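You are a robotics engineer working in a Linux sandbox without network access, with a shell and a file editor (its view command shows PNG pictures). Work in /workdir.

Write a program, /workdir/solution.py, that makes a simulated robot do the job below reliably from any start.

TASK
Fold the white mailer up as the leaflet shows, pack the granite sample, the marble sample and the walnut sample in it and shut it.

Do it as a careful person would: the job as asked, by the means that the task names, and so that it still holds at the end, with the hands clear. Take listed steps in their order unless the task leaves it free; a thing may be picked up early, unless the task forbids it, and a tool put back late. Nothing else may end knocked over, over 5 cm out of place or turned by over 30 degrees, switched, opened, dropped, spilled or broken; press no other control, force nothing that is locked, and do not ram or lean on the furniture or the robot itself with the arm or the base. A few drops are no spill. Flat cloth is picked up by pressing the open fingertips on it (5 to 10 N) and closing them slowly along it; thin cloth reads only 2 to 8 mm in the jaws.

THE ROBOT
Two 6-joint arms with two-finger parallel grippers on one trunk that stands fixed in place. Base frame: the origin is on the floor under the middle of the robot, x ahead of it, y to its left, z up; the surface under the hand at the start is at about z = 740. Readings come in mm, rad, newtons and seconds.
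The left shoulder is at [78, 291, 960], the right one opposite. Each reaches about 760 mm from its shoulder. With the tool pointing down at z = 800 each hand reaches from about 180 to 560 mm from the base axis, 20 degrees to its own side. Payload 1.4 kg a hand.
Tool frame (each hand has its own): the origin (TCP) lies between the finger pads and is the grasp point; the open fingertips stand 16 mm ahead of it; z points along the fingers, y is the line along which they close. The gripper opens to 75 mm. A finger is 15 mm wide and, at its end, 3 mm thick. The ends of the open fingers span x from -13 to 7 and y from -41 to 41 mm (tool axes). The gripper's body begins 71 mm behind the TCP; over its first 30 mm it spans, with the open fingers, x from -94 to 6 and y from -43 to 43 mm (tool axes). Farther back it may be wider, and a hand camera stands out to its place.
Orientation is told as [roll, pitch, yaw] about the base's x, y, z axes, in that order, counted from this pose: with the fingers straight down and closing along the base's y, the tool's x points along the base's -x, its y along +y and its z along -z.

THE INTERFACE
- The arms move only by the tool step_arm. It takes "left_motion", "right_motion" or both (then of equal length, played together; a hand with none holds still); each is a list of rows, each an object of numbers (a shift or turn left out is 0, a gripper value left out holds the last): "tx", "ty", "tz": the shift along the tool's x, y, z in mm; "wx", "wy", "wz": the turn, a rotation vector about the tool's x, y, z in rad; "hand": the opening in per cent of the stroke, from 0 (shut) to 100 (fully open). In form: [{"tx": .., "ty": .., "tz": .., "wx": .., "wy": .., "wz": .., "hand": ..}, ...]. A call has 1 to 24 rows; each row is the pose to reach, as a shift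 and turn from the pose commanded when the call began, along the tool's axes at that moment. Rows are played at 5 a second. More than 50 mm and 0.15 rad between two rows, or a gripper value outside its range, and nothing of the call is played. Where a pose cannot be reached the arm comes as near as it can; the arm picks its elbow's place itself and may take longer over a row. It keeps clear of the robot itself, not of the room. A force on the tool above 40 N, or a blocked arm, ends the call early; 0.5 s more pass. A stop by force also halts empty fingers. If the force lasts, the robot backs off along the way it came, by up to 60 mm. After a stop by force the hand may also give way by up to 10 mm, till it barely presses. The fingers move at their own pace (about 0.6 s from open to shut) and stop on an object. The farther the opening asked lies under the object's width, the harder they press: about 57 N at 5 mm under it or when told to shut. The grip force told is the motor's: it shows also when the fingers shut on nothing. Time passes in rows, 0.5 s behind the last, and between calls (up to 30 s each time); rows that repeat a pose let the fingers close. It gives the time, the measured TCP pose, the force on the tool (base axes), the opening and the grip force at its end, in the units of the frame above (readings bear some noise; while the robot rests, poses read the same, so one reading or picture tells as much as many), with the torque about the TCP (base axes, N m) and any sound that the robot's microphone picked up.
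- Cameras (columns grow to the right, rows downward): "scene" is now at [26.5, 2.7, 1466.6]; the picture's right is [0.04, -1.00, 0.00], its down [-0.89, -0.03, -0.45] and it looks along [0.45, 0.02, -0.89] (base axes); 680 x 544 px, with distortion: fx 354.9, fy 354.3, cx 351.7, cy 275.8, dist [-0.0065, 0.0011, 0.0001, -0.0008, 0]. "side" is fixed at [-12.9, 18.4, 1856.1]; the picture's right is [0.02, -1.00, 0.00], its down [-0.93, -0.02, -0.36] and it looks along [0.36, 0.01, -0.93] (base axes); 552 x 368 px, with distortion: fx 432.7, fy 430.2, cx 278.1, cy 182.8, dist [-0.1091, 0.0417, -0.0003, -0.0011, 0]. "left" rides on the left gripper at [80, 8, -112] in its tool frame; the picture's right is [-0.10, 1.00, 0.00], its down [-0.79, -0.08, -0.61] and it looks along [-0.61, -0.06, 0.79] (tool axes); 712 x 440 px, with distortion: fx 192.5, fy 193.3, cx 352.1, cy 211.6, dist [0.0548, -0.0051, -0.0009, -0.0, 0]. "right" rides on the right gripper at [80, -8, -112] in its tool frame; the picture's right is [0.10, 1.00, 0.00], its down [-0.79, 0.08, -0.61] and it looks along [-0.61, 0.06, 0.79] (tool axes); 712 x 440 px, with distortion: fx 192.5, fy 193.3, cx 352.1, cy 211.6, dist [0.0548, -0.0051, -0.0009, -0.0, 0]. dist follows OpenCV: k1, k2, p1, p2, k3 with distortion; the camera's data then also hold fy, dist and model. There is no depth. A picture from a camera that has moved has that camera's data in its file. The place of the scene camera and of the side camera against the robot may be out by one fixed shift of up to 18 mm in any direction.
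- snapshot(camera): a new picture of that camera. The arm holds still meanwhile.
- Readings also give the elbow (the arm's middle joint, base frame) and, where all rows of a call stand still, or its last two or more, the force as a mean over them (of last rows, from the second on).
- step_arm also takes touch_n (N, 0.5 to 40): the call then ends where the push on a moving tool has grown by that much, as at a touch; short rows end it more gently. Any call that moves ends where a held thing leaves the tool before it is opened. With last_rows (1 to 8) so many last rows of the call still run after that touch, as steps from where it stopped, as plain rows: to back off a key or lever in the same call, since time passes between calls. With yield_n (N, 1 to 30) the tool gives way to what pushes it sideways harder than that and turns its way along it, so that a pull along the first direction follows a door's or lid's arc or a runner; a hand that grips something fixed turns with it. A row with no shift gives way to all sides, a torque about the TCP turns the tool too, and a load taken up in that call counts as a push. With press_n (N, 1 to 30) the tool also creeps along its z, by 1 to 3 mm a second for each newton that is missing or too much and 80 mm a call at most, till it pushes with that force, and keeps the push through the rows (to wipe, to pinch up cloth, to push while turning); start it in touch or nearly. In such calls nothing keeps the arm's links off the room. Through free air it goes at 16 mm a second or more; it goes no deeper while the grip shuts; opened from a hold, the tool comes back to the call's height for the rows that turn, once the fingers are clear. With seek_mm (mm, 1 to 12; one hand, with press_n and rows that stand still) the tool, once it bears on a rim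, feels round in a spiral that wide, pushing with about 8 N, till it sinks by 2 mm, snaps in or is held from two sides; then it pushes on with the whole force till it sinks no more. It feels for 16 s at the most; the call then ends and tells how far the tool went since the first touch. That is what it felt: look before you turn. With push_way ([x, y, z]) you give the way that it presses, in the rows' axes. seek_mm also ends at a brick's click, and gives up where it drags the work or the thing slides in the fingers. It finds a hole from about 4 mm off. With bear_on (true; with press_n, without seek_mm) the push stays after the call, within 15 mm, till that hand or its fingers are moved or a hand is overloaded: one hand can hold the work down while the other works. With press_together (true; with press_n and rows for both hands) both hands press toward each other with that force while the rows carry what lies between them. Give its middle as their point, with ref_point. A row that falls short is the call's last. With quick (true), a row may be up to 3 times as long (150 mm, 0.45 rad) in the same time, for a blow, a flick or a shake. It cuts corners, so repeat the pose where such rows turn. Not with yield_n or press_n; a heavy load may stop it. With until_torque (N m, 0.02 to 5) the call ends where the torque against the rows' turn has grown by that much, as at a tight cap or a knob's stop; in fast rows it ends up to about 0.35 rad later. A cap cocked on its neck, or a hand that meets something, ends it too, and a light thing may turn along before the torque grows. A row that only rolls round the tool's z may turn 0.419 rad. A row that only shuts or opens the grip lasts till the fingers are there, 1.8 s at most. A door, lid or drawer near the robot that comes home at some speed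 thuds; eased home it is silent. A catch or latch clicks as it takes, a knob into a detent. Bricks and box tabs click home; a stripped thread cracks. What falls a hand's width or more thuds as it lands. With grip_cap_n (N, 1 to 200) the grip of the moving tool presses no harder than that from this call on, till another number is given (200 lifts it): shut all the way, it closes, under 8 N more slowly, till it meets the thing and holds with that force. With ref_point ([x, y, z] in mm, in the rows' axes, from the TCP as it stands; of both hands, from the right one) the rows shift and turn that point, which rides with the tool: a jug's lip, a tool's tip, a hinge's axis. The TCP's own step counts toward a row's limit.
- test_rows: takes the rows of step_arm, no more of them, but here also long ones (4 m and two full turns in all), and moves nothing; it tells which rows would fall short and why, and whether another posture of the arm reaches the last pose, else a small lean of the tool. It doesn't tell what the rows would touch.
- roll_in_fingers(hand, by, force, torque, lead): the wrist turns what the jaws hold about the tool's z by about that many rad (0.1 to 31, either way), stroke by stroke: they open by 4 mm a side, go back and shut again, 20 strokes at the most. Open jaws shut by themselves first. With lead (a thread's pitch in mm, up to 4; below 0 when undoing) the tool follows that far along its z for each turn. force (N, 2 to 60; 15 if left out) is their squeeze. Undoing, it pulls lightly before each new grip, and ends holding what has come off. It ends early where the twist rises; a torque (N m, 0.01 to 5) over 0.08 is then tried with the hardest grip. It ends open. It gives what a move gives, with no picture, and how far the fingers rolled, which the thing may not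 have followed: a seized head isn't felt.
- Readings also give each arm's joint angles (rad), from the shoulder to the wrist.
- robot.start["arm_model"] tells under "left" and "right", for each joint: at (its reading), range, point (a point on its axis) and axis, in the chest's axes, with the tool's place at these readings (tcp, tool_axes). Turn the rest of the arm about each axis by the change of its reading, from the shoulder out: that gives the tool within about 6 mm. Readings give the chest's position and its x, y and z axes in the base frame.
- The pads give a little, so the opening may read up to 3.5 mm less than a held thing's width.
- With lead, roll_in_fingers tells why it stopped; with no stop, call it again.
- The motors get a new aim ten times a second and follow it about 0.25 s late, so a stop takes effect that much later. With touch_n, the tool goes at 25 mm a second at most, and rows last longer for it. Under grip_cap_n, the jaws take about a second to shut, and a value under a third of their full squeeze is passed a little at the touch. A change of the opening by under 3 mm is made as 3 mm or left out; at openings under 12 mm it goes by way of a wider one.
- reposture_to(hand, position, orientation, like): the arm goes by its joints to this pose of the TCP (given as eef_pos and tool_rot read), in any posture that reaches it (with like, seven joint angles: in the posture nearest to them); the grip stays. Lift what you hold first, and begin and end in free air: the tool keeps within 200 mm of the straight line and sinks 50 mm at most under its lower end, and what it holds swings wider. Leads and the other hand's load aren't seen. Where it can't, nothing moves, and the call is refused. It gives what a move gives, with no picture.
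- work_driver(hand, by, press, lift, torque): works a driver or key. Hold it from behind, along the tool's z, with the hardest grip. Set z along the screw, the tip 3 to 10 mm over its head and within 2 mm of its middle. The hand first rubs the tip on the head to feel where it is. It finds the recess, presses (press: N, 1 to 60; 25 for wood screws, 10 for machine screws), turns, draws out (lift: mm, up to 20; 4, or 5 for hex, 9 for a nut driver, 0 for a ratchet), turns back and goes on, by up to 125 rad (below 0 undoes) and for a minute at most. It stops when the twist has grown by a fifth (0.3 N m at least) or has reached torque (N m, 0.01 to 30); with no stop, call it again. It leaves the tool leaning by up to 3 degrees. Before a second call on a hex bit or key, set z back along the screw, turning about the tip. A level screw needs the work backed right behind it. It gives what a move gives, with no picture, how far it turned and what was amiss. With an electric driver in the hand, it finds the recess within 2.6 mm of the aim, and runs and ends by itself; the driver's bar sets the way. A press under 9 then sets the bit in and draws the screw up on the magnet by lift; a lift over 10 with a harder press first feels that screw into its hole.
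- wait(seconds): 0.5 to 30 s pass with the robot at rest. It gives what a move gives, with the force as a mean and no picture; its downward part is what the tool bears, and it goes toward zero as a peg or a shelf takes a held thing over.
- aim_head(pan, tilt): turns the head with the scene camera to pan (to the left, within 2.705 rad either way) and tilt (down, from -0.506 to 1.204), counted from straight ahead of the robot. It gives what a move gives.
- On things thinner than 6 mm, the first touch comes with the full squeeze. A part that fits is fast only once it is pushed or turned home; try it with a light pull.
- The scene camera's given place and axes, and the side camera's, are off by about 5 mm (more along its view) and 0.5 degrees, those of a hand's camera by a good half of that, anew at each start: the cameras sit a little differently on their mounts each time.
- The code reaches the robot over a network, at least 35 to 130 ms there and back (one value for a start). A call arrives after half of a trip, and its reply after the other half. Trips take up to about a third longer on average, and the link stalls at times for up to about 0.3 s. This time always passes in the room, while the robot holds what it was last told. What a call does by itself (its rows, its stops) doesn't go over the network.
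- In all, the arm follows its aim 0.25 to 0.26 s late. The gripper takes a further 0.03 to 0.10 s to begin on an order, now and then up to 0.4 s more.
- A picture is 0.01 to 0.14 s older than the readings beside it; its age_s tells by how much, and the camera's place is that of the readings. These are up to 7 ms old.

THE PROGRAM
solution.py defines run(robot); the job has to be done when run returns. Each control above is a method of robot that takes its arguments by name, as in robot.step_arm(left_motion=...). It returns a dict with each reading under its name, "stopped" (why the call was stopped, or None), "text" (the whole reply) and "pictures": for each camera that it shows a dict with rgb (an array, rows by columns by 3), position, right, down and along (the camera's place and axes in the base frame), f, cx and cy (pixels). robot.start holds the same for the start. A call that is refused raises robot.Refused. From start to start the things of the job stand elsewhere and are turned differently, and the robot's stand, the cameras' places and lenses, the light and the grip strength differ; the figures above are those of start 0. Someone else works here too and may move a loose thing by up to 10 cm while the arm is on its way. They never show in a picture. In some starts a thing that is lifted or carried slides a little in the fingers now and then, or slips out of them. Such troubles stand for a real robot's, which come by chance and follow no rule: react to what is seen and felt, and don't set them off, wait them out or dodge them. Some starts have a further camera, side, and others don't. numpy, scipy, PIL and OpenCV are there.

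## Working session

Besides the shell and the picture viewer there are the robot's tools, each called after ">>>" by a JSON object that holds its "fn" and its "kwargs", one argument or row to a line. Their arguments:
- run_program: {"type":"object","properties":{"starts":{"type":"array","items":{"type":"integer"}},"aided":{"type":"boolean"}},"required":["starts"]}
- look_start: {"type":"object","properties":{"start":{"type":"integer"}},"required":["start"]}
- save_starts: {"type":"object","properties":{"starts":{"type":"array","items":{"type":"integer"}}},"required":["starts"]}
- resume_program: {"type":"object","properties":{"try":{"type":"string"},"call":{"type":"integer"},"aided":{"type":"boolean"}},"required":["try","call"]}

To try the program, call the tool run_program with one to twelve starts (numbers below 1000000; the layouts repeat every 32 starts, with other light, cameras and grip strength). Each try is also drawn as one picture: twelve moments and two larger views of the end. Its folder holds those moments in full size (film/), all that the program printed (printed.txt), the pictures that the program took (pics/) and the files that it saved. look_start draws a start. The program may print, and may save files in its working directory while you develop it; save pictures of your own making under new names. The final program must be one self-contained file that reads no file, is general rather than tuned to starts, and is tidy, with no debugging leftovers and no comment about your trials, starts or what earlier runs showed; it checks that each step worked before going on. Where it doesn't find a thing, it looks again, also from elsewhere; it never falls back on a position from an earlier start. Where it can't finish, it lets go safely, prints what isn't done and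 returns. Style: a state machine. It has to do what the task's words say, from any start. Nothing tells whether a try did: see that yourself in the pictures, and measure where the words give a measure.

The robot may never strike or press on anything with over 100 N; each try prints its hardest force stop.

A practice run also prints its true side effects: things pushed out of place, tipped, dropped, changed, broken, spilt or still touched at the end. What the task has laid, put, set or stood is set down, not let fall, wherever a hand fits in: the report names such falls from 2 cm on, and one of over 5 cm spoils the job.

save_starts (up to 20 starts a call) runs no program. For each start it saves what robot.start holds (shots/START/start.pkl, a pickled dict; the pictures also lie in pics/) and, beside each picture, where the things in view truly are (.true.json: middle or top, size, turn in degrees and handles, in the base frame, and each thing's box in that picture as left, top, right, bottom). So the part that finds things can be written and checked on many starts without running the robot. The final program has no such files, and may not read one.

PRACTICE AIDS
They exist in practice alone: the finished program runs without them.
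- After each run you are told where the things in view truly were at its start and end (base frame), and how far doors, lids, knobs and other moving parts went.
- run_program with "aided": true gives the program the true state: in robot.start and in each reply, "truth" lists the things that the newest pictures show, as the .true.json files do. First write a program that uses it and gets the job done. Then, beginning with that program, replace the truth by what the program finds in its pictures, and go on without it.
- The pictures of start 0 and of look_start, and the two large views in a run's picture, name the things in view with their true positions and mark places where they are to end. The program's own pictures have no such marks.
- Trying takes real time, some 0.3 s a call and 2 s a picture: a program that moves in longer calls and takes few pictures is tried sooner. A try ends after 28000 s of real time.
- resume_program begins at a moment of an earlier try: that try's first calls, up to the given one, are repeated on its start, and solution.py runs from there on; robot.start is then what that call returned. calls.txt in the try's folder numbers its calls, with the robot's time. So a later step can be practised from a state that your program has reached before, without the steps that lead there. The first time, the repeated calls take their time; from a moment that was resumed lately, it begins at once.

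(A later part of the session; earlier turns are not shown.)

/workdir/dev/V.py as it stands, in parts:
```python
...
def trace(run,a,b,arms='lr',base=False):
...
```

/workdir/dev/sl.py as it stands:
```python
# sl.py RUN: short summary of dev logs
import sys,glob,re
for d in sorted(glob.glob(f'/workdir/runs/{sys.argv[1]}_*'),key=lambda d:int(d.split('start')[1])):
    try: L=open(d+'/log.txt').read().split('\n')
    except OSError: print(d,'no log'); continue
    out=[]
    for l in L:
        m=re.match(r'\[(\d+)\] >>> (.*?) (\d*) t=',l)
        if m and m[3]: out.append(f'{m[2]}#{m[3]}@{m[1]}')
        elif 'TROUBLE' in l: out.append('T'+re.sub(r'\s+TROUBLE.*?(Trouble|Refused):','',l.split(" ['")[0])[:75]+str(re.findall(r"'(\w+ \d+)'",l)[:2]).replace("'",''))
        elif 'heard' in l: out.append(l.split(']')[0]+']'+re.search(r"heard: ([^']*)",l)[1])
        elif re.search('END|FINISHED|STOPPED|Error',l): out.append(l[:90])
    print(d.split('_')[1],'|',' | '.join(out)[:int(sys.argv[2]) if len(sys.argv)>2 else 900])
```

>>> {"fn": "run_program", "kwargs": {
  "starts": [0,1,9,13,15,20,21,6],
  "aided": true
}}

```text
start 0: the program ran to its end; ended at 1402 s after 791 calls; force stops 2, the hardest at 40 N; side effects: none; picture: runs/055_start0/film.png
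truly, at the start (base frame, mm): white mailer middle [340.0, -38.0, 741.0], turned -83.0 degrees; granite sample middle [283.0, 331.0, 749.0], turned -8.0 degrees; white mailer inside top [344.0, -37.0, 743.0], turned -83.0 degrees; marble sample middle [475.0, 270.0, 749.0], turned -80.0 degrees; walnut sample middle [514.0, -388.0, 749.0], turned 160.0 degrees; white mailer right front ear middle [266.0, -180.0, 741.0], turned to -0.0 degrees (shut 90.0, open 0.0); white mailer right outer wall middle [358.0, -176.0, 741.0], turned to 0.0 degrees (shut 90.0, open 0.0); white mailer right wall top middle [362.0, -211.0, 741.0], turned to 0.0 degrees (shut 90.0, open 0.0); white mailer front wall middle [248.0, -49.0, 741.0], turned to 0.0 degrees (shut 90.0, open 0.0); white mailer left inner wall middle [313.0, 170.0, 741.0], turned to 0.0 degrees (shut 90.0, open 0.0); white mailer right inner wall middle [366.0, -245.0, 741.0], turned to 0.0 degrees (shut 90.0, open 0.0); white mailer left wall top middle [318.0, 136.0, 741.0], turned to 0.0 degrees (shut 90.0, open 0.0); white mailer left outer wall middle [322.0, 101.0, 741.0], turned to 0.0 degrees (shut 90.0, open 0.0); white mailer right back ear middle [448.0, -157.0, 741.0], turned to 0.0 degrees (shut 90.0, open 0.0); white mailer left front ear middle [232.0, 82.0, 741.0], turned to -0.0 degrees (shut 90.0, open 0.0); white mailer back wall middle [432.0, -26.0, 741.0], turned to -0.0 degrees (shut 90.0, open 0.0)
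truly, at the end (base frame, mm): white mailer middle [403.0, -14.0, 741.0], turned -88.0 degrees; granite sample middle [401.0, 39.0, 752.0], turned -87.0 degrees; white mailer inside top [407.0, -14.0, 743.0], turned -88.0 degrees; walnut sample middle [406.0, -65.0, 752.0], turned 94.0 degrees; white mailer left wall top middle [399.0, 91.0, 804.0], turned to 91.3 degrees (shut 90.0, open 0.0); white mailer right wall top middle [406.0, -119.0, 805.0], turned to 90.4 degrees (shut 90.0, open 0.0); white mailer left front ear middle [365.0, 90.0, 772.0], turned to 89.5 degrees (shut 90.0, open 0.0); white mailer right front ear middle [372.0, -120.0, 772.0], turned to 89.5 degrees (shut 90.0, open 0.0); white mailer left outer wall middle [399.0, 94.0, 773.0], turned to 89.6 degrees (shut 90.0, open 0.0); white mailer left inner wall middle [399.0, 87.0, 773.0], turned to 88.1 degrees (shut 90.0, open 0.0); white mailer right outer wall middle [406.0, -123.0, 773.0], turned to 89.6 degrees (shut 90.0, open 0.0); white mailer left lid wing middle [400.0, 81.0, 779.0], turned to 95.0 degrees (shut 90.0, open 0.0); white mailer right inner wall middle [406.0, -115.0, 773.0], turned to 89.0 degrees (shut 90.0, open 0.0); white mailer right lid wing middle [407.0, -109.0, 779.0], turned to 93.9 degrees (shut 90.0, open 0.0); white mailer left back ear middle [433.0, 92.0, 771.0], turned to 89.6 degrees (shut 90.0, open 0.0); white mailer right back ear middle [440.0, -118.0, 771.0], turned to 89.6 degrees (shut 90.0, open 0.0)
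truly, parts that move: white mailer right front ear turns from 90 (shut) to 0 (open) degrees: -0 at the start, -78.9 to 157.7 on the way, 89.5 at the end; white mailer right outer wall turns from 90 (shut) to 0 (open) degrees: 0 at the start, -0.7 to 90.4 on the way, 89.6 at the end; white mailer right wall top turns from 90 (shut) to 0 (open) degrees: 0 at the start, -0.1 to 98.9 on the way, 90.4 at the end; white mailer front wall turns from 90 (shut) to 0 (open) degrees: 0 at the start, 0 to 161.5 on the way, 89.4 at the end; white mailer left inner wall turns from 90 (shut) to 0 (open) degrees: 0 at the start, 0 to 111.1 on the way, 88.1 at the end; white mailer right inner wall turns from 90 (shut) to 0 (open) degrees: 0 at the start, 0 to 99 on the way, 89 at the end; white mailer left wall top turns from 90 (shut) to 0 (open) degrees: 0 at the start, 0 to 98.8 on the way, 91.3 at the end; white mailer left outer wall turns from 90 (shut) to 0 (open) degrees: 0 at the start, -0.1 to 90.4 on the way, 89.6 at the end
clear bench: the marble sample is not where it was
front wall: a move ended early: stopped in row 4 (left hand): the force on the tool passed its limit at 40 N (the readings are from after the stop); the commanded pose is now the measured one
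left side: a move ended early: stopped in row 5 (right hand): the force on the tool passed its limit at 40 N (the readings are from after the stop); the commanded pose is now the measured one
pack granite: the granite sample is not where it was
end None {'find samples': 2, 'place mailer': 3, 'front wall': 2, 'square walls': 1, 'left side': 1, 'pack granite': 1}

start 1: the program ran to its end; ended at 1615 s after 882 calls; force stops 3, the hardest at 45 N; side effects: none; picture: runs/055_start1/film.png
truly, at the start (base frame, mm): white mailer middle [558.0, -57.0, 741.0], turned 111.0 degrees; granite sample middle [399.0, 372.0, 749.0], turned -17.0 degrees; white mailer inside top [554.0, -58.0, 743.0], turned 111.0 degrees; marble sample middle [542.0, 326.0, 749.0], turned 64.0 degrees; walnut sample middle [539.0, -361.0, 749.0], turned -106.0 degrees; white mailer right inner wall middle [484.0, 139.0, 741.0], turned to 0.0 degrees (shut 90.0, open 0.0); white mailer right back ear middle [425.0, 34.0, 741.0], turned to 0.0 degrees (shut 90.0, open 0.0); white mailer right wall top middle [496.0, 107.0, 741.0], turned to 0.0 degrees (shut 90.0, open 0.0); white mailer right lid wing middle [342.0, -10.0, 741.0], turned to 0.0 degrees (shut 90.0, open 0.0); white mailer right outer wall middle [508.0, 74.0, 741.0], turned to 0.0 degrees (shut 90.0, open 0.0); white mailer right front ear middle [597.0, 99.0, 741.0], turned to -0.0 degrees (shut 90.0, open 0.0); white mailer back wall middle [470.0, -90.0, 741.0], turned to -0.0 degrees (shut 90.0, open 0.0); white mailer left lid wing middle [427.0, -235.0, 741.0], turned to 0.0 degrees (shut 90.0, open 0.0); white mailer lid middle [385.0, -122.0, 741.0], turned to 0.0 degrees (shut 90.0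, open 0.0); white mailer tuck flap middle [303.0, -153.0, 741.0], turned to -0.0 degrees (shut 90.0, open 0.0); white mailer left back ear middle [519.0, -213.0, 741.0], turned to 0.0 degrees (shut 90.0, open 0.0)
truly, at the end (base frame, mm): white mailer middle [395.0, -8.0, 741.0], turned -89.0 degrees; granite sample middle [399.0, 44.0, 752.0], turned -89.0 degrees; white mailer inside top [399.0, -8.0, 743.0], turned -89.0 degrees; marble sample middle [404.0, -8.0, 752.0], turned 90.0 degrees; walnut sample middle [399.0, -60.0, 752.0], turned -88.0 degrees; white mailer left wall top middle [393.0, 97.0, 804.0], turned to 92.8 degrees (shut 90.0, open 0.0); white mailer right wall top middle [397.0, -114.0, 804.0], turned to 92.8 degrees (shut 90.0, open 0.0); white mailer left front ear middle [359.0, 96.0, 772.0], turned to 89.5 degrees (shut 90.0, open 0.0); white mailer left outer wall middle [393.0, 100.0, 773.0], turned to 89.6 degrees (shut 90.0, open 0.0); white mailer left inner wall middle [393.0, 93.0, 773.0], turned to 86.6 degrees (shut 90.0, open 0.0); white mailer left lid wing middle [394.0, 86.0, 779.0], turned to 95.8 degrees (shut 90.0, open 0.0); white mailer right outer wall middle [397.0, -117.0, 773.0], turned to 89.6 degrees (shut 90.0, open 0.0); white mailer right inner wall middle [397.0, -110.0, 773.0], turned to 86.5 degrees (shut 90.0, open 0.0); white mailer right lid wing middle [398.0, -103.0, 779.0], turned to 97.0 degrees (shut 90.0, open 0.0); white mailer left back ear middle [426.0, 97.0, 771.0], turned to 89.6 degrees (shut 90.0, open 0.0); white mailer right back ear middle [431.0, -113.0, 771.0], turned to 89.6 degrees (shut 90.0, open 0.0)
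truly, parts that move: white mailer right inner wall turns from 90 (shut) to 0 (open) degrees: 0 at the start, -1.4 to 110.3 on the way, 86.5 at the end; white mailer right back ear turns from 90 (shut) to 0 (open) degrees: 0 at the start, -46.1 to 153.6 on the way, 89.6 at the end; white mailer right wall top turns from 90 (shut) to 0 (open) degrees: 0 at the start, -0.2 to 98.8 on the way, 92.8 at the end; white mailer right lid wing turns from 90 (shut) to 0 (open) degrees: 0 at the start, -16.1 to 163.9 on the way, 97 at the end; white mailer right outer wall turns from 90 (shut) to 0 (open) degrees: 0 at the start, 0 to 90.4 on the way, 89.6 at the end; white mailer right front ear turns from 90 (shut) to 0 (open) degrees: -0 at the start, -78.5 to 159.1 on the way, 89.5 at the end; white mailer back wall turns from 90 (shut) to 0 (open) degrees: -0 at the start, -0.1 to 152.6 on the way, 90.9 at the end; white mailer left lid wing turns from 90 (shut) to 0 (open) degrees: 0 at the start, 0 to 161.8 on the way, 95.8 at the end
front wall: a move ended early: stopped in row 3 (left hand): the force on the tool passed its limit at 40 N (the readings are from after the stop); the commanded pose is now the measured one
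left side: a move ended early: stopped in row 5 (right hand): the force on the tool passed its limit at 40 N (the readings are from after the stop); the commanded pose is now the measured one
right side: the side wall slipped off the finger
pack granite: a move ended early: stopped in row 3 (left hand): the force on the tool passed its limit at 45 N (the readings are from after the stop); the commanded pose is now the measured one
end None {'bring mailer': 4, 'place mailer': 3, 'front wall': 3, 'left side': 1, 'right side': 1, 'pack granite': 1}

start 9: the program ran to its end; ended at 1542 s after 951 calls; force stops 1, the hardest at 40 N; side effects: none; picture: runs/055_start9/film.png
truly, at the start (base frame, mm): white mailer middle [471.0, -16.0, 741.0], turned -133.0 degrees; granite sample middle [417.0, 221.0, 749.0], turned 30.0 degrees; white mailer inside top [474.0, -19.0, 743.0], turned -133.0 degrees; marble sample middle [554.0, 263.0, 749.0], turned -104.0 degrees; walnut sample middle [708.0, -349.0, 749.0], turned 85.0 degrees; white mailer right front ear middle [314.0, -51.0, 741.0], turned to -0.0 degrees (shut 90.0, open 0.0); white mailer right outer wall middle [376.0, -119.0, 741.0], turned to 0.0 degrees (shut 90.0, open 0.0); white mailer right wall top middle [353.0, -145.0, 741.0], turned to 0.0 degrees (shut 90.0, open 0.0); white mailer right inner wall middle [330.0, -170.0, 741.0], turned to 0.0 degrees (shut 90.0, open 0.0); white mailer right back ear middle [449.0, -175.0, 741.0], turned to 0.0 degrees (shut 90.0, open 0.0); white mailer front wall middle [403.0, 47.0, 741.0], turned to 0.0 degrees (shut 90.0, open 0.0); white mailer back wall middle [540.0, -79.0, 741.0], turned to -0.0 degrees (shut 90.0, open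 0.0); white mailer right lid wing middle [526.0, -230.0, 741.0], turned to 0.0 degrees (shut 90.0, open 0.0); white mailer left front ear middle [493.0, 144.0, 741.0], turned to -0.0 degrees (shut 90.0, open 0.0); white mailer lid middle [607.0, -141.0, 741.0], turned to -0.0 degrees (shut 90.0, open 0.0); white mailer left outer wall middle [566.0, 87.0, 741.0], turned to 0.0 degrees (shut 90.0, open 0.0)
truly, at the end (base frame, mm): white mailer middle [382.0, -16.0, 741.0], turned -89.0 degrees; granite sample middle [372.0, 24.0, 752.0], turned 94.0 degrees; white mailer inside top [386.0, -16.0, 743.0], turned -89.0 degrees; marble sample middle [498.0, 313.0, 749.0], turned -99.0 degrees; walnut sample middle [494.0, -408.0, 749.0], turned 75.0 degrees; white mailer right wall top middle [384.0, -121.0, 804.0], turned to 92.9 degrees (shut 90.0, open 0.0); white mailer left wall top middle [379.0, 89.0, 804.0], turned to 93.2 degrees (shut 90.0, open 0.0); white mailer right front ear middle [349.0, -122.0, 772.0], turned to 89.5 degrees (shut 90.0, open 0.0); white mailer right lid wing middle [457.0, -135.0, 865.0], turned to -3.9 degrees (shut 90.0, open 0.0); white mailer right outer wall middle [384.0, -125.0, 773.0], turned to 89.6 degrees (shut 90.0, open 0.0); white mailer left lid wing middle [450.0, 106.0, 865.0], turned to 1.3 degrees (shut 90.0, open 0.0); white mailer left front ear middle [345.0, 88.0, 772.0], turned to 89.5 degrees (shut 90.0, open 0.0); white mailer right inner wall middle [384.0, -117.0, 773.0], turned to 86.5 degrees (shut 90.0, open 0.0); white mailer left outer wall middle [379.0, 92.0, 773.0], turned to 89.6 degrees (shut 90.0, open 0.0); white mailer left inner wall middle [379.0, 85.0, 773.0], turned to 86.2 degrees (shut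 90.0, open 0.0); white mailer right back ear middle [418.0, -120.0, 772.0], turned to 89.5 degrees (shut 90.0, open 0.0)
truly, parts that move: white mailer right front ear turns from 90 (shut) to 0 (open) degrees: -0 at the start, -78.5 to 158.6 on the way, 89.5 at the end; white mailer right outer wall turns from 90 (shut) to 0 (open) degrees: 0 at the start, 0 to 90.4 on the way, 89.6 at the end; white mailer right wall top turns from 90 (shut) to 0 (open) degrees: 0 at the start, -0.1 to 99 on the way, 92.9 at the end; white mailer right inner wall turns from 90 (shut) to 0 (open) degrees: 0 at the start, -1.4 to 108.6 on the way, 86.5 at the end; white mailer right back ear turns from 90 (shut) to 0 (open) degrees: 0 at the start, -51.8 to 154.6 on the way, 89.5 at the end; white mailer front wall turns from 90 (shut) to 0 (open) degrees: 0 at the start, 0 to 161.1 on the way, 89.4 at the end; white mailer back wall turns from 90 (shut) to 0 (open) degrees: -0 at the start, -0 to 154.1 on the way, 89.3 at the end; white mailer right lid wing turns from 90 (shut) to 0 (open) degrees: 0 at the start, -15.5 to 64.4 on the way, -3.9 at the end
bring mailer: a move ended early: stopped in row 8 (left hand): the force on the tool passed its limit at 40 N (the readings are from after the stop); the commanded pose is now the measured one
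right side: the side wall slipped off the finger
pack marble: the marble sample is not where it was
pack marble: the marble sample is not where it was
pack marble: the marble sample is not where it was
pack marble: the marble sample is not where it was
pack marble: the marble sample is not where it was
pack marble: the marble sample is not where it was
pack marble: the marble sample is not where it was
pack marble: the marble sample is not where it was
end pack marble {'find samples': 8, 'clear bench': 3, 'bring mailer': 3, 'place mailer': 3, 'front wall': 2, 'right side': 1, 'pack marble': 7}

start 13: the program ran to its end; ended at 769 s after 470 calls; force stops 0; side effects: none; picture: runs/055_start13/film.png
truly, at the start (base frame, mm): white mailer middle [489.0, -65.0, 741.0], turned 21.0 degrees; granite sample middle [431.0, 466.0, 749.0], turned -141.0 degrees; white mailer inside top [487.0, -62.0, 743.0], turned 21.0 degrees; marble sample middle [555.0, 349.0, 749.0], turned -99.0 degrees; walnut sample middle [565.0, -255.0, 749.0], turned -162.0 degrees; white mailer tuck flap middle [392.0, 189.0, 741.0], turned to -0.0 degrees (shut 90.0, open 0.0); white mailer lid middle [423.0, 107.0, 741.0], turned to -0.0 degrees (shut 90.0, open 0.0); white mailer left lid wing middle [310.0, 66.0, 741.0], turned to 0.0 degrees (shut 90.0, open 0.0); white mailer right lid wing middle [536.0, 151.0, 741.0], turned to 0.0 degrees (shut 90.0, open 0.0); white mailer back wall middle [456.0, 22.0, 741.0], turned to -0.0 degrees (shut 90.0, open 0.0); white mailer left back ear middle [332.0, -26.0, 741.0], turned to 0.0 degrees (shut 90.0, open 0.0); white mailer left front ear middle [397.0, -198.0, 741.0], turned to -0.0 degrees (shut 90.0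, open 0.0); white mailer right back ear middle [580.0, 67.0, 741.0], turned to 0.0 degrees (shut 90.0, open 0.0); white mailer left inner wall middle [293.0, -139.0, 741.0], turned to 0.0 degrees (shut 90.0, open 0.0); white mailer left outer wall middle [358.0, -115.0, 741.0], turned to 0.0 degrees (shut 90.0, open 0.0); white mailer left wall top middle [325.0, -127.0, 741.0], turned to 0.0 degrees (shut 90.0, open 0.0)
truly, at the end (base frame, mm): white mailer middle [391.0, -12.0, 742.0], turned -89.0 degrees; granite sample middle [431.0, 466.0, 749.0], turned -141.0 degrees; white mailer inside top [395.0, -12.0, 743.0], turned -89.0 degrees; marble sample middle [555.0, 349.0, 749.0], turned -99.0 degrees; walnut sample middle [501.0, -364.0, 749.0], turned -170.0 degrees; white mailer left inner wall middle [386.0, 197.0, 742.0], turned to 0.0 degrees (shut 90.0, open 0.0); white mailer right inner wall middle [397.0, -221.0, 742.0], turned to 0.0 degrees (shut 90.0, open 0.0); white mailer left wall top middle [387.0, 163.0, 742.0], turned to -0.0 degrees (shut 90.0, open 0.0); white mailer right wall top middle [396.0, -187.0, 742.0], turned to -0.0 degrees (shut 90.0, open 0.0); white mailer right front ear middle [303.0, -147.0, 742.0], turned to 0.0 degrees (shut 90.0, open 0.0); white mailer right outer wall middle [395.0, -152.0, 742.0], turned to -0.0 degrees (shut 90.0, open 0.0); white mailer left outer wall middle [388.0, 128.0, 742.0], turned to -0.0 degrees (shut 90.0, open 0.0); white mailer left front ear middle [296.0, 118.0, 742.0], turned to 0.0 degrees (shut 90.0, open 0.0); white mailer left back ear middle [479.0, 123.0, 742.0], turned to 0.0 degrees (shut 90.0, open 0.0); white mailer right back ear middle [486.0, -142.0, 742.0], turned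 to 0.0 degrees (shut 90.0, open 0.0); white mailer front wall middle [298.0, -14.0, 742.0], turned to 0.5 degrees (shut 90.0, open 0.0)
truly, parts that move: white mailer tuck flap turns from 90 (shut) to 0 (open) degrees: -0 at the start, -0.2 to -0 on the way, -0 at the end; white mailer lid turns from 90 (shut) to 0 (open) degrees: -0 at the start, -0 to 0.1 on the way, -0 at the end; white mailer left lid wing turns from 90 (shut) to 0 (open) degrees: 0 at the start, 0 to 0 on the way, 0 at the end; white mailer right lid wing turns from 90 (shut) to 0 (open) degrees: 0 at the start, 0 to 0 on the way, 0 at the end; white mailer back wall turns from 90 (shut) to 0 (open) degrees: -0 at the start, -0 to -0 on the way, 0 at the end; white mailer left back ear turns from 90 (shut) to 0 (open) degrees: 0 at the start, 0 to 0 on the way, 0 at the end; white mailer left front ear turns from 90 (shut) to 0 (open) degrees: -0 at the start, -0 to -0 on the way, 0 at the end; white mailer right back ear turns from 90 (shut) to 0 (open) degrees: 0 at the start, 0 to 0 on the way, 0 at the end
end front wall {'bring mailer': 6, 'place mailer': 3, 'front wall': 4}

start 15: the program ran to its end; ended at 1662 s after 927 calls; force stops 2, the hardest at 40 N; side effects: none; picture: runs/055_start15/film.png
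truly, at the start (base frame, mm): white mailer middle [492.0, -156.0, 741.0], turned 136.0 degrees; granite sample middle [399.0, 293.0, 749.0], turned 178.0 degrees; white mailer inside top [489.0, -159.0, 743.0], turned 136.0 degrees; marble sample middle [516.0, 413.0, 749.0], turned -39.0 degrees; walnut sample middle [624.0, -472.0, 749.0], turned -161.0 degrees; white mailer right lid wing middle [277.0, -207.0, 741.0], turned to 0.0 degrees (shut 90.0, open 0.0); white mailer right back ear middle [333.0, -131.0, 741.0], turned to 0.0 degrees (shut 90.0, open 0.0); white mailer lid middle [364.0, -290.0, 741.0], turned to -0.0 degrees (shut 90.0, open 0.0); white mailer back wall middle [428.0, -224.0, 741.0], turned to -0.0 degrees (shut 90.0, open 0.0); white mailer right outer wall middle [391.0, -59.0, 741.0], turned to 0.0 degrees (shut 90.0, open 0.0); white mailer right inner wall middle [341.0, -12.0, 741.0], turned to 0.0 degrees (shut 90.0, open 0.0); white mailer right wall top middle [365.0, -35.0, 741.0], turned to 0.0 degrees (shut 90.0, open 0.0); white mailer tuck flap middle [304.0, -353.0, 741.0], turned to -0.0 degrees (shut 90.0, open 0.0); white mailer right front ear middle [460.0, 2.0, 741.0], turned to -0.0 degrees (shut 90.0, open 0.0); white mailer left lid wing middle [451.0, -373.0, 741.0], turned to 0.0 degrees (shut 90.0, open 0.0); white mailer left back ear middle [524.0, -314.0, 741.0], turned to 0.0 degrees (shut 90.0, open 0.0)
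truly, at the end (base frame, mm): white mailer middle [399.0, -17.0, 741.0], turned -90.0 degrees; granite sample middle [401.0, 33.0, 752.0], turned 87.0 degrees; white mailer inside top [403.0, -17.0, 743.0], turned -90.0 degrees; marble sample middle [402.0, -18.0, 752.0], turned -91.0 degrees; walnut sample middle [400.0, -70.0, 752.0], turned -90.0 degrees; white mailer left wall top middle [400.0, 88.0, 804.0], turned to 92.8 degrees (shut 90.0, open 0.0); white mailer left front ear middle [365.0, 88.0, 772.0], turned to 89.5 degrees (shut 90.0, open 0.0); white mailer left outer wall middle [400.0, 91.0, 773.0], turned to 89.6 degrees (shut 90.0, open 0.0); white mailer left inner wall middle [400.0, 84.0, 773.0], turned to 86.5 degrees (shut 90.0, open 0.0); white mailer right wall top middle [398.0, -123.0, 804.0], turned to 92.7 degrees (shut 90.0, open 0.0); white mailer left lid wing middle [400.0, 77.0, 779.0], turned to 95.8 degrees (shut 90.0, open 0.0); white mailer right front ear middle [364.0, -122.0, 772.0], turned to 89.5 degrees (shut 90.0, open 0.0); white mailer left back ear middle [433.0, 88.0, 771.0], turned to 89.6 degrees (shut 90.0, open 0.0); white mailer right outer wall middle [398.0, -126.0, 773.0], turned to 89.6 degrees (shut 90.0, open 0.0); white mailer right inner wall middle [398.0, -119.0, 773.0], turned to 86.6 degrees (shut 90.0, open 0.0); white mailer right lid wing middle [399.0, -113.0, 779.0], turned to 93.2 degrees (shut 90.0, open 0.0)
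truly, parts that move: white mailer right lid wing turns from 90 (shut) to 0 (open) degrees: 0 at the start, -18.2 to 157.6 on the way, 93.2 at the end; white mailer right back ear turns from 90 (shut) to 0 (open) degrees: 0 at the start, -47 to 152.2 on the way, 89.5 at the end; white mailer lid turns from 90 (shut) to 0 (open) degrees: -0 at the start, -22 to 91.1 on the way, 91.1 at the end; white mailer back wall turns from 90 (shut) to 0 (open) degrees: -0 at the start, -0 to 152.8 on the way, 91.1 at the end; white mailer right outer wall turns from 90 (shut) to 0 (open) degrees: 0 at the start, 0 to 90.4 on the way, 89.6 at the end; white mailer right inner wall turns from 90 (shut) to 0 (open) degrees: 0 at the start, -1.2 to 112 on the way, 86.6 at the end; white mailer right wall top turns from 90 (shut) to 0 (open) degrees: 0 at the start, -0.1 to 99 on the way, 92.7 at the end; white mailer tuck flap turns from 90 (shut) to 0 (open) degrees: -0 at the start, -0.2 to 119.4 on the way, 88.5 at the end
right side: the side wall slipped off the finger
right side: a move ended early: stopped in row 5 (left hand): the force on the tool passed its limit at 40 N (the readings are from after the stop); the commanded pose is now the measured one
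pack granite: a move ended early: stopped in row 1 (left hand): the force on the tool passed its limit at 40 N (the readings are from after the stop); the commanded pose is now the measured one
pack marble: the marble sample is not where it was
end None {'find samples': 1, 'bring mailer': 3, 'place mailer': 1, 'front wall': 3, 'right side': 2, 'pack granite': 1, 'pack marble': 1, 'pack walnut': 1}

start 20: the program ran to its end; ended at 1464 s after 808 calls; force stops 0; side effects: none; picture: runs/055_start20/film.png
truly, at the start (base frame, mm): white mailer middle [479.0, -165.0, 741.0], turned -27.0 degrees; granite sample middle [508.0, 355.0, 749.0], turned -171.0 degrees; white mailer inside top [481.0, -162.0, 743.0], turned -27.0 degrees; marble sample middle [606.0, 285.0, 749.0], turned -74.0 degrees; walnut sample middle [677.0, -450.0, 749.0], turned -110.0 degrees; white mailer left lid wing middle [455.0, 55.0, 741.0], turned to 0.0 degrees (shut 90.0, open 0.0); white mailer left back ear middle [402.0, -24.0, 741.0], turned to 0.0 degrees (shut 90.0, open 0.0); white mailer left front ear middle [319.0, -187.0, 741.0], turned to -0.0 degrees (shut 90.0, open 0.0); white mailer left inner wall middle [292.0, -71.0, 741.0], turned to -0.0 degrees (shut 90.0, open 0.0); white mailer left wall top middle [323.0, -86.0, 741.0], turned to -0.0 degrees (shut 90.0, open 0.0); white mailer left outer wall middle [354.0, -102.0, 741.0], turned to -0.0 degrees (shut 90.0, open 0.0); white mailer front wall middle [437.0, -248.0, 741.0], turned to 0.0 degrees (shut 90.0, open 0.0); white mailer lid middle [562.0, 0.0, 741.0], turned to -0.0 degrees (shut 90.0, open 0.0); white mailer back wall middle [521.0, -82.0, 741.0], turned to -0.0 degrees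 (shut 90.0, open 0.0); white mailer tuck flap middle [602.0, 78.0, 741.0], turned to -0.0 degrees (shut 90.0, open 0.0); white mailer right front ear middle [556.0, -307.0, 741.0], turned to -0.0 degrees (shut 90.0, open 0.0)
truly, at the end (base frame, mm): white mailer middle [392.0, -6.0, 741.0], turned -90.0 degrees; granite sample middle [397.0, 46.0, 752.0], turned -92.0 degrees; white mailer inside top [396.0, -6.0, 743.0], turned -90.0 degrees; marble sample middle [399.0, -4.0, 752.0], turned -92.0 degrees; walnut sample middle [398.0, -57.0, 752.0], turned -92.0 degrees; white mailer left wall top middle [393.0, 99.0, 804.0], turned to 94.1 degrees (shut 90.0, open 0.0); white mailer right wall top middle [392.0, -111.0, 805.0], turned to 90.2 degrees (shut 90.0, open 0.0); white mailer left front ear middle [359.0, 99.0, 772.0], turned to 89.6 degrees (shut 90.0, open 0.0); white mailer right front ear middle [357.0, -111.0, 772.0], turned to 89.5 degrees (shut 90.0, open 0.0); white mailer left outer wall middle [393.0, 102.0, 773.0], turned to 89.6 degrees (shut 90.0, open 0.0); white mailer right outer wall middle [392.0, -115.0, 773.0], turned to 89.6 degrees (shut 90.0, open 0.0); white mailer left inner wall middle [393.0, 95.0, 773.0], turned to 85.2 degrees (shut 90.0, open 0.0); white mailer left lid wing middle [393.0, 89.0, 779.0], turned to 95.4 degrees (shut 90.0, open 0.0); white mailer right inner wall middle [392.0, -107.0, 773.0], turned to 89.1 degrees (shut 90.0, open 0.0); white mailer right lid wing middle [392.0, -101.0, 779.0], turned to 94.8 degrees (shut 90.0, open 0.0); white mailer left back ear middle [426.0, 99.0, 771.0], turned to 89.6 degrees (shut 90.0, open 0.0)
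truly, parts that move: white mailer left lid wing turns from 90 (shut) to 0 (open) degrees: 0 at the start, 0 to 161.2 on the way, 95.4 at the end; white mailer left back ear turns from 90 (shut) to 0 (open) degrees: 0 at the start, -49.9 to 140.8 on the way, 89.6 at the end; white mailer left front ear turns from 90 (shut) to 0 (open) degrees: -0 at the start, -77.1 to 158.3 on the way, 89.6 at the end; white mailer left inner wall turns from 90 (shut) to 0 (open) degrees: -0 at the start, -0.1 to 99.1 on the way, 85.2 at the end; white mailer left wall top turns from 90 (shut) to 0 (open) degrees: -0 at the start, -0 to 98.8 on the way, 94.1 at the end; white mailer left outer wall turns from 90 (shut) to 0 (open) degrees: -0 at the start, -0.1 to 90.4 on the way, 89.6 at the end; white mailer front wall turns from 90 (shut) to 0 (open) degrees: 0 at the start, 0 to 160.7 on the way, 89.2 at the end; white mailer lid turns from 90 (shut) to 0 (open) degrees: -0 at the start, -21.8 to 91 on the way, 91 at the end
right side: the side wall slipped off the finger
pack granite: the granite sample is not in the fingers
pack walnut: a move ended early: stopped in row 1 (right hand): the held thing left the tool; the commanded pose is now the measured one
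end None {'find samples': 2, 'bring mailer': 2, 'place mailer': 2, 'front wall': 1, 'right ears': 1, 'right side': 1, 'pack granite': 1, 'pack walnut': 2}

start 21: the program ran to its end; ended at 159 s after 174 calls; force stops 0; side effects: none; picture: runs/055_start21/film.png
truly, at the start (base frame, mm): white mailer middle [416.0, 111.0, 741.0], turned -116.0 degrees; granite sample middle [249.0, 383.0, 749.0], turned 102.0 degrees; white mailer inside top [419.0, 109.0, 743.0], turned -116.0 degrees; marble sample middle [438.0, 405.0, 749.0], turned 177.0 degrees; walnut sample middle [349.0, -390.0, 749.0], turned 83.0 degrees; white mailer right front ear middle [275.0, 32.0, 741.0], turned to -0.0 degrees (shut 90.0, open 0.0); white mailer right wall top middle [339.0, -46.0, 741.0], turned to 0.0 degrees (shut 90.0, open 0.0); white mailer right inner wall middle [324.0, -77.0, 741.0], turned to 0.0 degrees (shut 90.0, open 0.0); white mailer right outer wall middle [354.0, -15.0, 741.0], turned to 0.0 degrees (shut 90.0, open 0.0); white mailer right back ear middle [440.0, -48.0, 741.0], turned to 0.0 degrees (shut 90.0, open 0.0); white mailer front wall middle [332.0, 152.0, 741.0], turned to 0.0 degrees (shut 90.0, open 0.0); white mailer left front ear middle [392.0, 270.0, 741.0], turned to -0.0 degrees (shut 90.0, open 0.0); white mailer left outer wall middle [477.0, 237.0, 741.0], turned to 0.0 degrees (shut 90.0, open 0.0); white mailer back wall middle [500.0, 70.0, 741.0], turned to -0.0 degrees (shut 90.0, open 0.0); white mailer left wall top middle [493.0, 268.0, 741.0], turned to 0.0 degrees (shut 90.0, open 0.0); white mailer right lid wing middle [530.0, -79.0, 741.0], turned to 0.0 degrees (shut 90.0, open 0.0)
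truly, at the end (base frame, mm): white mailer middle [416.0, 111.0, 741.0], turned -116.0 degrees; granite sample middle [249.0, 383.0, 749.0], turned 102.0 degrees; white mailer inside top [419.0, 109.0, 743.0], turned -116.0 degrees; marble sample middle [438.0, 405.0, 749.0], turned 177.0 degrees; walnut sample middle [349.0, -390.0, 749.0], turned 83.0 degrees; white mailer left front ear middle [392.0, 270.0, 741.0], turned to -0.0 degrees (shut 90.0, open 0.0); white mailer front wall middle [332.0, 152.0, 741.0], turned to 0.0 degrees (shut 90.0, open 0.0); white mailer left outer wall middle [477.0, 237.0, 741.0], turned to 0.0 degrees (shut 90.0, open 0.0); white mailer left wall top middle [493.0, 268.0, 741.0], turned to 0.0 degrees (shut 90.0, open 0.0); white mailer right inner wall middle [324.0, -77.0, 741.0], turned to 0.0 degrees (shut 90.0, open 0.0); white mailer left inner wall middle [508.0, 299.0, 741.0], turned to 0.0 degrees (shut 90.0, open 0.0); white mailer right front ear middle [275.0, 32.0, 741.0], turned to -0.0 degrees (shut 90.0, open 0.0); white mailer right wall top middle [339.0, -46.0, 741.0], turned to 0.0 degrees (shut 90.0, open 0.0); white mailer left back ear middle [556.0, 190.0, 741.0], turned to 0.0 degrees (shut 90.0, open 0.0); white mailer back wall middle [500.0, 70.0, 741.0], turned to -0.0 degrees (shut 90.0, open 0.0); white mailer right back ear middle [440.0, -48.0, 741.0], turned to 0.0 degrees (shut 90.0, open 0.0)
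truly, parts that move: white mailer right front ear turns from 90 (shut) to 0 (open) degrees: -0 at the start, -0 to -0 on the way, -0 at the end; white mailer right wall top turns from 90 (shut) to 0 (open) degrees: 0 at the start, 0 to 0 on the way, 0 at the end; white mailer right inner wall turns from 90 (shut) to 0 (open) degrees: 0 at the start, 0 to 0 on the way, 0 at the end; white mailer right outer wall turns from 90 (shut) to 0 (open) degrees: 0 at the start, 0 to 0 on the way, 0 at the end; white mailer right back ear turns from 90 (shut) to 0 (open) degrees: 0 at the start, 0 to 0 on the way, 0 at the end; white mailer front wall turns from 90 (shut) to 0 (open) degrees: 0 at the start, 0 to 0 on the way, 0 at the end; white mailer left front ear turns from 90 (shut) to 0 (open) degrees: -0 at the start, -0 to -0 on the way, -0 at the end; white mailer left outer wall turns from 90 (shut) to 0 (open) degrees: 0 at the start, 0 to 0 on the way, 0 at the end
end find samples {'find samples': 11}

start 6: the program ran to its end; ended at 1528 s after 873 calls; force stops 2, the hardest at 40 N; side effects: none; picture: runs/055_start6/film.png
truly, at the start (base frame, mm): white mailer middle [453.0, -138.0, 741.0], turned 2.0 degrees; granite sample middle [389.0, 235.0, 749.0], turned -35.0 degrees; white mailer inside top [452.0, -134.0, 743.0], turned 2.0 degrees; marble sample middle [637.0, 264.0, 749.0], turned 43.0 degrees; walnut sample middle [572.0, -373.0, 749.0], turned -27.0 degrees; white mailer left wall top middle [278.0, -145.0, 741.0], turned to -0.0 degrees (shut 90.0, open 0.0); white mailer left outer wall middle [313.0, -144.0, 741.0], turned to -0.0 degrees (shut 90.0, open 0.0); white mailer left inner wall middle [244.0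, -147.0, 741.0], turned to -0.0 degrees (shut 90.0, open 0.0); white mailer left front ear middle [324.0, -235.0, 741.0], turned to -0.0 degrees (shut 90.0, open 0.0); white mailer left lid wing middle [324.0, 42.0, 741.0], turned to 0.0 degrees (shut 90.0, open 0.0); white mailer left back ear middle [316.0, -52.0, 741.0], turned to 0.0 degrees (shut 90.0, open 0.0); white mailer front wall middle [457.0, -231.0, 741.0], turned to 0.0 degrees (shut 90.0, open 0.0); white mailer lid middle [445.0, 46.0, 741.0], turned to -0.0 degrees (shut 90.0, open 0.0); white mailer tuck flap middle [441.0, 134.0, 741.0], turned to -0.0 degrees (shut 90.0, open 0.0); white mailer back wall middle [449.0, -45.0, 741.0], turned to -0.0 degrees (shut 90.0, open 0.0); white mailer right outer wall middle [593.0, -132.0, 741.0], turned to 0.0 degrees (shut 90.0, open 0.0)
truly, at the end (base frame, mm): white mailer middle [387.0, -12.0, 741.0], turned -92.0 degrees; granite sample middle [391.0, 40.0, 752.0], turned -91.0 degrees; marble sample middle [394.0, -11.0, 752.0], turned 88.0 degrees; walnut sample middle [389.0, -65.0, 752.0], turned -92.0 degrees; white mailer right wall top middle [382.0, -117.0, 805.0], turned to 89.8 degrees (shut 90.0, open 0.0); white mailer left wall top middle [391.0, 93.0, 805.0], turned to 86.9 degrees (shut 90.0, open 0.0); white mailer left front ear middle [357.0, 95.0, 772.0], turned to 89.6 degrees (shut 90.0, open 0.0); white mailer right front ear middle [348.0, -115.0, 772.0], turned to 89.5 degrees (shut 90.0, open 0.0); white mailer right outer wall middle [382.0, -120.0, 773.0], turned to 89.6 degrees (shut 90.0, open 0.0); white mailer left outer wall middle [391.0, 97.0, 773.0], turned to 89.6 degrees (shut 90.0, open 0.0); white mailer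 right inner wall middle [383.0, -113.0, 774.0], turned to 89.6 degrees (shut 90.0, open 0.0); white mailer left inner wall middle [391.0, 90.0, 774.0], turned to 92.4 degrees (shut 90.0, open 0.0); white mailer right lid wing middle [383.0, -106.0, 779.0], turned to 96.0 degrees (shut 90.0, open 0.0); white mailer left lid wing middle [391.0, 83.0, 779.0], turned to 96.1 degrees (shut 90.0, open 0.0); white mailer right back ear middle [416.0, -118.0, 771.0], turned to 89.6 degrees (shut 90.0, open 0.0); white mailer left back ear middle [424.0, 92.0, 771.0], turned to 89.6 degrees (shut 90.0, open 0.0)
truly, parts that move: white mailer left wall top turns from 90 (shut) to 0 (open) degrees: -0 at the start, -0 to 98.9 on the way, 86.9 at the end; white mailer left outer wall turns from 90 (shut) to 0 (open) degrees: -0 at the start, -0.1 to 90.4 on the way, 89.6 at the end; white mailer left inner wall turns from 90 (shut) to 0 (open) degrees: -0 at the start, -1.3 to 110.6 on the way, 92.4 at the end; white mailer left front ear turns from 90 (shut) to 0 (open) degrees: -0 at the start, -73.7 to 157.4 on the way, 89.6 at the end; white mailer left lid wing turns from 90 (shut) to 0 (open) degrees: 0 at the start, -0.1 to 162.4 on the way, 96.1 at the end; white mailer left back ear turns from 90 (shut) to 0 (open) degrees: 0 at the start, -49.3 to 142.6 on the way, 89.6 at the end; white mailer front wall turns from 90 (shut) to 0 (open) degrees: 0 at the start, 0 to 159.6 on the way, 89.2 at the end; white mailer lid turns from 90 (shut) to 0 (open) degrees: -0 at the start, -22.1 to 91 on the way, 91 at the end
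bring mailer: a move ended early: stopped in row 10 (right hand): the force on the tool passed its limit at 40 N (the readings are from after the stop); the commanded pose is now the measured one
right side: a move ended early: stopped in row 5 (left hand): the force on the tool passed its limit at 40 N (the readings are from after the stop); the commanded pose is now the measured one
pack marble: the marble sample is not where it was
pack marble: the left hand can't reach [635. 278. 798.]
pack marble: the marble sample is not where it was
end None {'find samples': 2, 'bring mailer': 4, 'place mailer': 4, 'right side': 2, 'pack marble': 4}
```

```bash
cd /workdir/dev; python3 sl.py 055
```

```text
start0 | T[41] the marble sample is not where it was[draw_sample 1728, approach 1709] | find samples#1@57 | front wall#1@172 | T[185] a move ended early: stopped in row 4 (left hand): the force on the to[scoop 1061, engage 1056] | front wall#2@201 | place mailer#1@297 | T[446] a move ended early: stopped in row 5 (right hand): the force on the t[roll_side 1379, lock_side 1355] | place mailer#2@462 | square walls#1@477 | left side#1@499 | [517]click, click | place mailer#3@529 | [591]click, click | T[609] the granite sample is not where it was[pack_sample 1760, approach 1709] | find samples#2@625 | pack granite#1@633 | [791] FINISHED t=1402 real=2374
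start1 | bring mailer#1@52 | bring mailer#2@65 | bring mailer#3@80 | place mailer#1@110 | front wall#1@202 | T[215] a move ended early: stopped in row 3 (left hand): the force on the to[scoop 1061, engage 1056] | front wall#2@231 | front wall#3@276 | bring mailer#4@323 | place mailer#2@335 | place mailer#3@446 | T[543] a move ended early: stopped in row 5 (right hand): the force on the t[roll_side 1379, lock_side 1355] | left side#1@559 | [578]click, click | T[644] the side wall slipped off the finger[roll_side 1375, raise_flat_side 1327] | right side#1@660 | [693]click, click | T[712] a move ended early: stopped in row 3 (left hand): the force on the to[pack_sample 1763, move 287] | pack granite#1@728 | [882] FINISHED t=1614 real=2732
start6 | bring mailer#1@66 | bring mailer#2@80 | bring mailer#3@96 | T[103] a move ended early: stopped in row 10 (right hand): the force on the [slide 1536, move 287] | bring mailer#4@119 | place mailer#1@232 | place mailer#2@244 | [443]click, click | place mailer#3@456 | T[516] a move ended early: stopped in row 5 (left hand): the force on the to[roll_side 1379, lock_side 1355] | [517]click, click | right side#1@532 | right side#2@570 | T[632] the marble sample is not where it was[pack_sample 1750, draw_sample 1728] | find samples#1@649 | pack marble#1@657 | T[660] the left hand can't reach [635. 278. 798.][pack_sample 1760, approach 1701] | pack marble#2@677 | T[680] the marble sample is not where it was[pack_sample 1750, draw_sample 1728] | find samples#2@697 | place mailer#4@705 | pack marble#3@720 | pack marble#4@733 | [873] FINISHED t=1528 real=2507
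start9 | clear bench#1@48 | clear bench#2@61 | T[86] a move ended early: stopped in row 8 (left hand): the force on the too[slide 1536, move 287] | bring mailer#1@102 | bring mailer#2@115 | front wall#1@224 | front wall#2@270 | clear bench#3@316 | bring mailer#3@328 | place mailer#1@340 | place mailer#2@460 | [556]click, click | place mailer#3@586 | T[641] the side wall slipped off the finger[roll_side 1375, raise_flat_side 1327] | right side#1@657 | [687]click, click | T[729] the marble sample is not where it was[pack_sample 1760, approach 1709] | find samples#1@745 | pack marble#1@757 | T[759] the marble sample is not where it was[pack_sample 1760, approach 1709] | find samples#2@775 | pack marble#2@783 | T[785] the marble sample is not where it was[pack_sample 1760, approach 1709] | find samples#3@801 | pack marble#3@813 | T[815] the marble sample is not where it was[pack_sample 1760, approach
start13 | bring mailer#1@64 | bring mailer#2@82 | bring mailer#3@97 | bring mailer#4@112 | bring mailer#5@127 | bring mailer#6@141 | place mailer#1@170 | place mailer#2@184 | front wall#1@281 | front wall#2@326 | front wall#3@370 | front wall#4@414 | place mailer#3@457 | [470] STOPPED at front wall t=769 real=1195
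start15 | bring mailer#1@68 | bring mailer#2@85 | bring mailer#3@102 | front wall#1@208 | front wall#2@250 | front wall#3@291 | place mailer#1@437 | [534]click, click | T[601] the side wall slipped off the finger[roll_side 1375, raise_flat_side 1327] | right side#1@617 | T[646] a move ended early: stopped in row 5 (left hand): the force on the to[roll_side 1379, lock_side 1355] | right side#2@662 | [680]click, click | T[707] a move ended early: stopped in row 1 (left hand): the force on the to[pack_sample 1765, move 287] | pack granite#1@723 | T[750] the marble sample is not where it was[pack_sample 1760, approach 1709] | find samples#1@766 | pack marble#1@778 | pack walnut#1@821 | [927] FINISHED t=1662 real=2837
start20 | bring mailer#1@53 | front wall#1@160 | bring mailer#2@203 | place mailer#1@215 | place mailer#2@327 | right ears#1@371 | [445]click, click | T[509] the side wall slipped off the finger[roll_side 1375, raise_flat_side 1327] | right side#1@525 | [553]click, click | T[578] the granite sample is not in the fingers[pack_sample 1768] | find samples#1@594 | pack granite#1@602 | pack walnut#1@669 | T[680] a move ended early: stopped in row 1 (right hand): the held thing lef[pack_sample 1772, move 287] | find samples#2@696 | pack walnut#2@704 | [808] FINISHED t=1464 real=2473
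start21 | find samples#1@42 | find samples#2@54 | find samples#3@66 | find samples#4@78 | find samples#5@90 | find samples#6@102 | find samples#7@114 | find samples#8@126 | find samples#9@138 | find samples#10@150 | find samples#11@162 | [174] STOPPED at find samples t=159 real=296
```

```bash
cd /workdir/dev
for s in 0 1 6 9 13 15 20; do echo "== $s"; awk '/>>> front wall/{f=1} />>> (lift|place|bring|clear)/{f=0} f' ../runs/055_start$s/log.txt | grep -v "track\|TROUBLE" | sed 's/the readings are from.*//; s/ t=.*//' | cut -c1-130 | paste -sd' ' | sed 's/  */ /g' | cut -c1-700; done
```

```text
== 0
[130] >>> front wall [172] = [378.4 -14.1 -89. ]/[374. -15. -89.] [172] >>> front wall 1 [185] ! step_arm ['stopped in row 4 (left hand): the force on the tool passed its limit at 40 N ( [201] = [381.8 -18.3 -88.7]/[377. -18. -89.] [201] >>> front wall 2 [247] = [384.8 -18. -87.7]/[380. -19. -88.] front=95/96 lfe=-43/-45 rfe=-43/-45 
== 1
[160] >>> front wall [202] = [444.4 -6.4 268.1]/[442. -5. -92.] [202] >>> front wall 1 [215] ! step_arm ['stopped in row 3 (left hand): the force on the tool passed its limit at 40 N ( [231] = [448.9 -10.6 268.5]/[447. -8. -91.] [231] >>> front wall 2 [276] = [450.3 -9.6 269.3]/[449. -8. -91.] front=2/3 [276] >>> front wall 3 [323] = [453.4 -8.5 270.3]/[451. -7. -90.] front=93/96 lfe=-43/-44 rfe=-42/-44 
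== 6
[186] >>> front wall [232] = [408.7 -13.3 -87.6]/[403. -15. -88.] front=92/95 lfe=-38/-41 rfe=-41/-41 
== 9
[179] >>> front wall [224] = [447. -40.6 -91.3]/[440. -42. -91.] [224] >>> front wall 1 [270] = [451.8 -40.3 -90.2]/[445. -41. -90.] [270] >>> front wall 2 [316] = [455.6 -40. -89.2]/[449. -41. -89.] front=94/95 lfe=-42/-44 rfe=-42/-44 
== 13
[235] >>> front wall [281] = [389.7 -13.9 -87.8]/[390. -13. -88.] [281] >>> front wall 1 [326] = [390.1 -14.7 -87.3]/[391. -14. -87.] [326] >>> front wall 2 [370] = [390.5 -15.7 -87.1]/[391. -15. -87.] [370] >>> front wall 3 [414] = [391.1 -15.8 -86.7]/[392. -15. -87.] [414] >>> front wall 4 [457] = [392.1 -15.3 -86.1]/[393. -15. -86.] 
== 15
[166] >>> front wall [208] = [385.2 -20.7 267.7]/[396. -21. -92.] [208] >>> front wall 1 [250] = [385.5 -21.1 268.1]/[397. -21. -92.] [250] >>> front wall 2 [291] = [387. -21.4 268.7]/[398. -21. -91.] [291] >>> front wall 3 [333] = [390. -21.9 269.6]/[400. -22. -91.] front=93/95 lfe=-45/-44 rfe=-43/-44 
== 20
[116] >>> front wall [160] = [440.3 -10.5 -88.2]/[440. -7. -88.] [160] >>> front wall 1 [203] = [442.2 -11.1 -87.6]/[441. -8. -87.] front=94/95 lfe=-42/-43 rfe=-42/-43 
```

```bash
cd /workdir/dev; python3 - <<'E'
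exec(open('/workdir/dev/V.py').read())
for run,a,b in(('055_start13',240,262),('055_start6',143+100+20,143+100+20)):
    if a<b: trace(run,a,b)
E
grep -n ">>> front" ../runs/055_start6/log.txt ../runs/052_start0/log.txt
```

```text
240 l aim[-15.   18.    4.4] at[-9.8 12.9 -0.6] F[ 1 -1 27] g0 r aim[229.2 -65.4 130. ] at[230.3 -65.7 130.9] F[-1  0  0] g0
243 l aim[-15.   18.    4.4] at[-10.   12.9  -0.5] F[ 1  0 28] g0 r aim[  31.8 -117.4   62.6] at[  32.1 -116.5   62.4] F[-1  2 -2] g28
244 l aim[-15.   18.    4.4] at[-10.   12.9  -0.5] F[ 1  0 27] g0 r aim[  31.8 -117.4   10.6] at[  31.6 -117.6   11.9] F[2 0 2] g28
245 l aim[-15.   18.    4.4] at[-10.   12.9  -0.5] F[ 1  0 26] g0 r aim[  31.8 -117.4   10.6] at[  31.5 -117.9   11.4] F[0 1 2] g28
246 l aim[-15.   18.    4.4] at[-10.1  12.9  -0.5] F[ 2  0 26] g0 r aim[  31.8 -117.4   10.6] at[  32.  -117.8    9.5] F[ 1 -1  0] g28
247 l aim[-15.   18.    4.4] at[-10.1  12.9  -0.4] F[ 2 -1 27] g0 r aim[  31.8 -117.4   10.6] at[  32.  -117.8    9.5] F[ 0 -1  1] g28
248 l aim[-15.   18.    4.4] at[-10.2  13.   -0.4] F[ 1  0 27] g0 r aim[  31.8 -117.4    2.6] at[  31.9 -117.9    3.2] F[ 1 -1 11] g28
249 l aim[-15.   18.    4.4] at[-10.5   9.5  -2.2] F[ 1  8 25] g0 r aim[  31.8 -107.4    3.2] at[  33.3 -111.9    2.7] F[  1 -17  22] g29
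250 l aim[-15.   18.    4.4] at[-10.4   9.3  -2.2] F[ 1  8 25] g0 r aim[  31.8 -107.4    3.2] at[  31.7 -106.1    4.5] F[  2 -12   4] g29
251 l aim[-15.   18.    4.4] at[-10.4   9.1  -2.2] F[ 1  7 25] g0 r aim[  31.8 -102.3   27.3] at[ 19.5 -54.   44. ] F[-1  0 -2] g28
252 l aim[-15.   18.    4.4] at[-10.4   9.   -2.3] F[ 0  8 24] g0 r aim[  31.8 -102.3   27.3] at[ 19.3 -53.5  44.3] F[-1  0 -1] g28
253 l aim[-15.   18.    4.4] at[-10.1  12.8   0.1] F[ 2  0 26] g0 r aim[  31.8 -124.7   68.9] at[  32.9 -124.2   66.9] F[ 0  0 -1] g28
254 l aim[ 5.  18.  79.4] at[ 4.4 18.1 77.4] F[-4  5 -2] g0 r aim[  31.8 -124.7   68.9] at[  33.  -124.    67.2] F[ 1  0 -1] g28
255 l aim[22.2 17.5 80. ] at[22.9 17.4 79.4] F[-2  3 -1] g0 r aim[  31.8 -124.7   68.9] at[  32.9 -123.9   67.4] F[ 0 -1 -1] g28
257 l aim[22. 18. 10.] at[20.9 17.8 12. ] F[ 1 -1  2] g0 r aim[  32.  -124.2   68.9] at[  33.1 -123.4   67.4] F[ 0  1 -1] g28
258 l aim[22. 18. 10.] at[22.2 17.7 10.2] F[ 0 -1  0] g0 r aim[  32.  -124.2   68.9] at[  33.1 -123.4   67.4] F[-1  1 -2] g28
259 l aim[22. 18.  2.] at[25.5 13.2 -2. ] F[ 1  0 24] g0 r aim[  32.  -124.2   68.9] at[  32.7 -123.1   67.4] F[-1  1 -1] g28
262 l aim[22. 18.  2.] at[25.5 13.1 -1.9] F[ 0  0 24] g0 r aim[  82.6 -116.7   63.4] at[  82.6 -116.9   62.7] F[-3  2 -1] g28
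../runs/055_start6/log.txt:46:[186] >>> front wall  t=250 real=378
../runs/052_start0/log.txt:22:[107] >>> front wall  t=135 real=142
```

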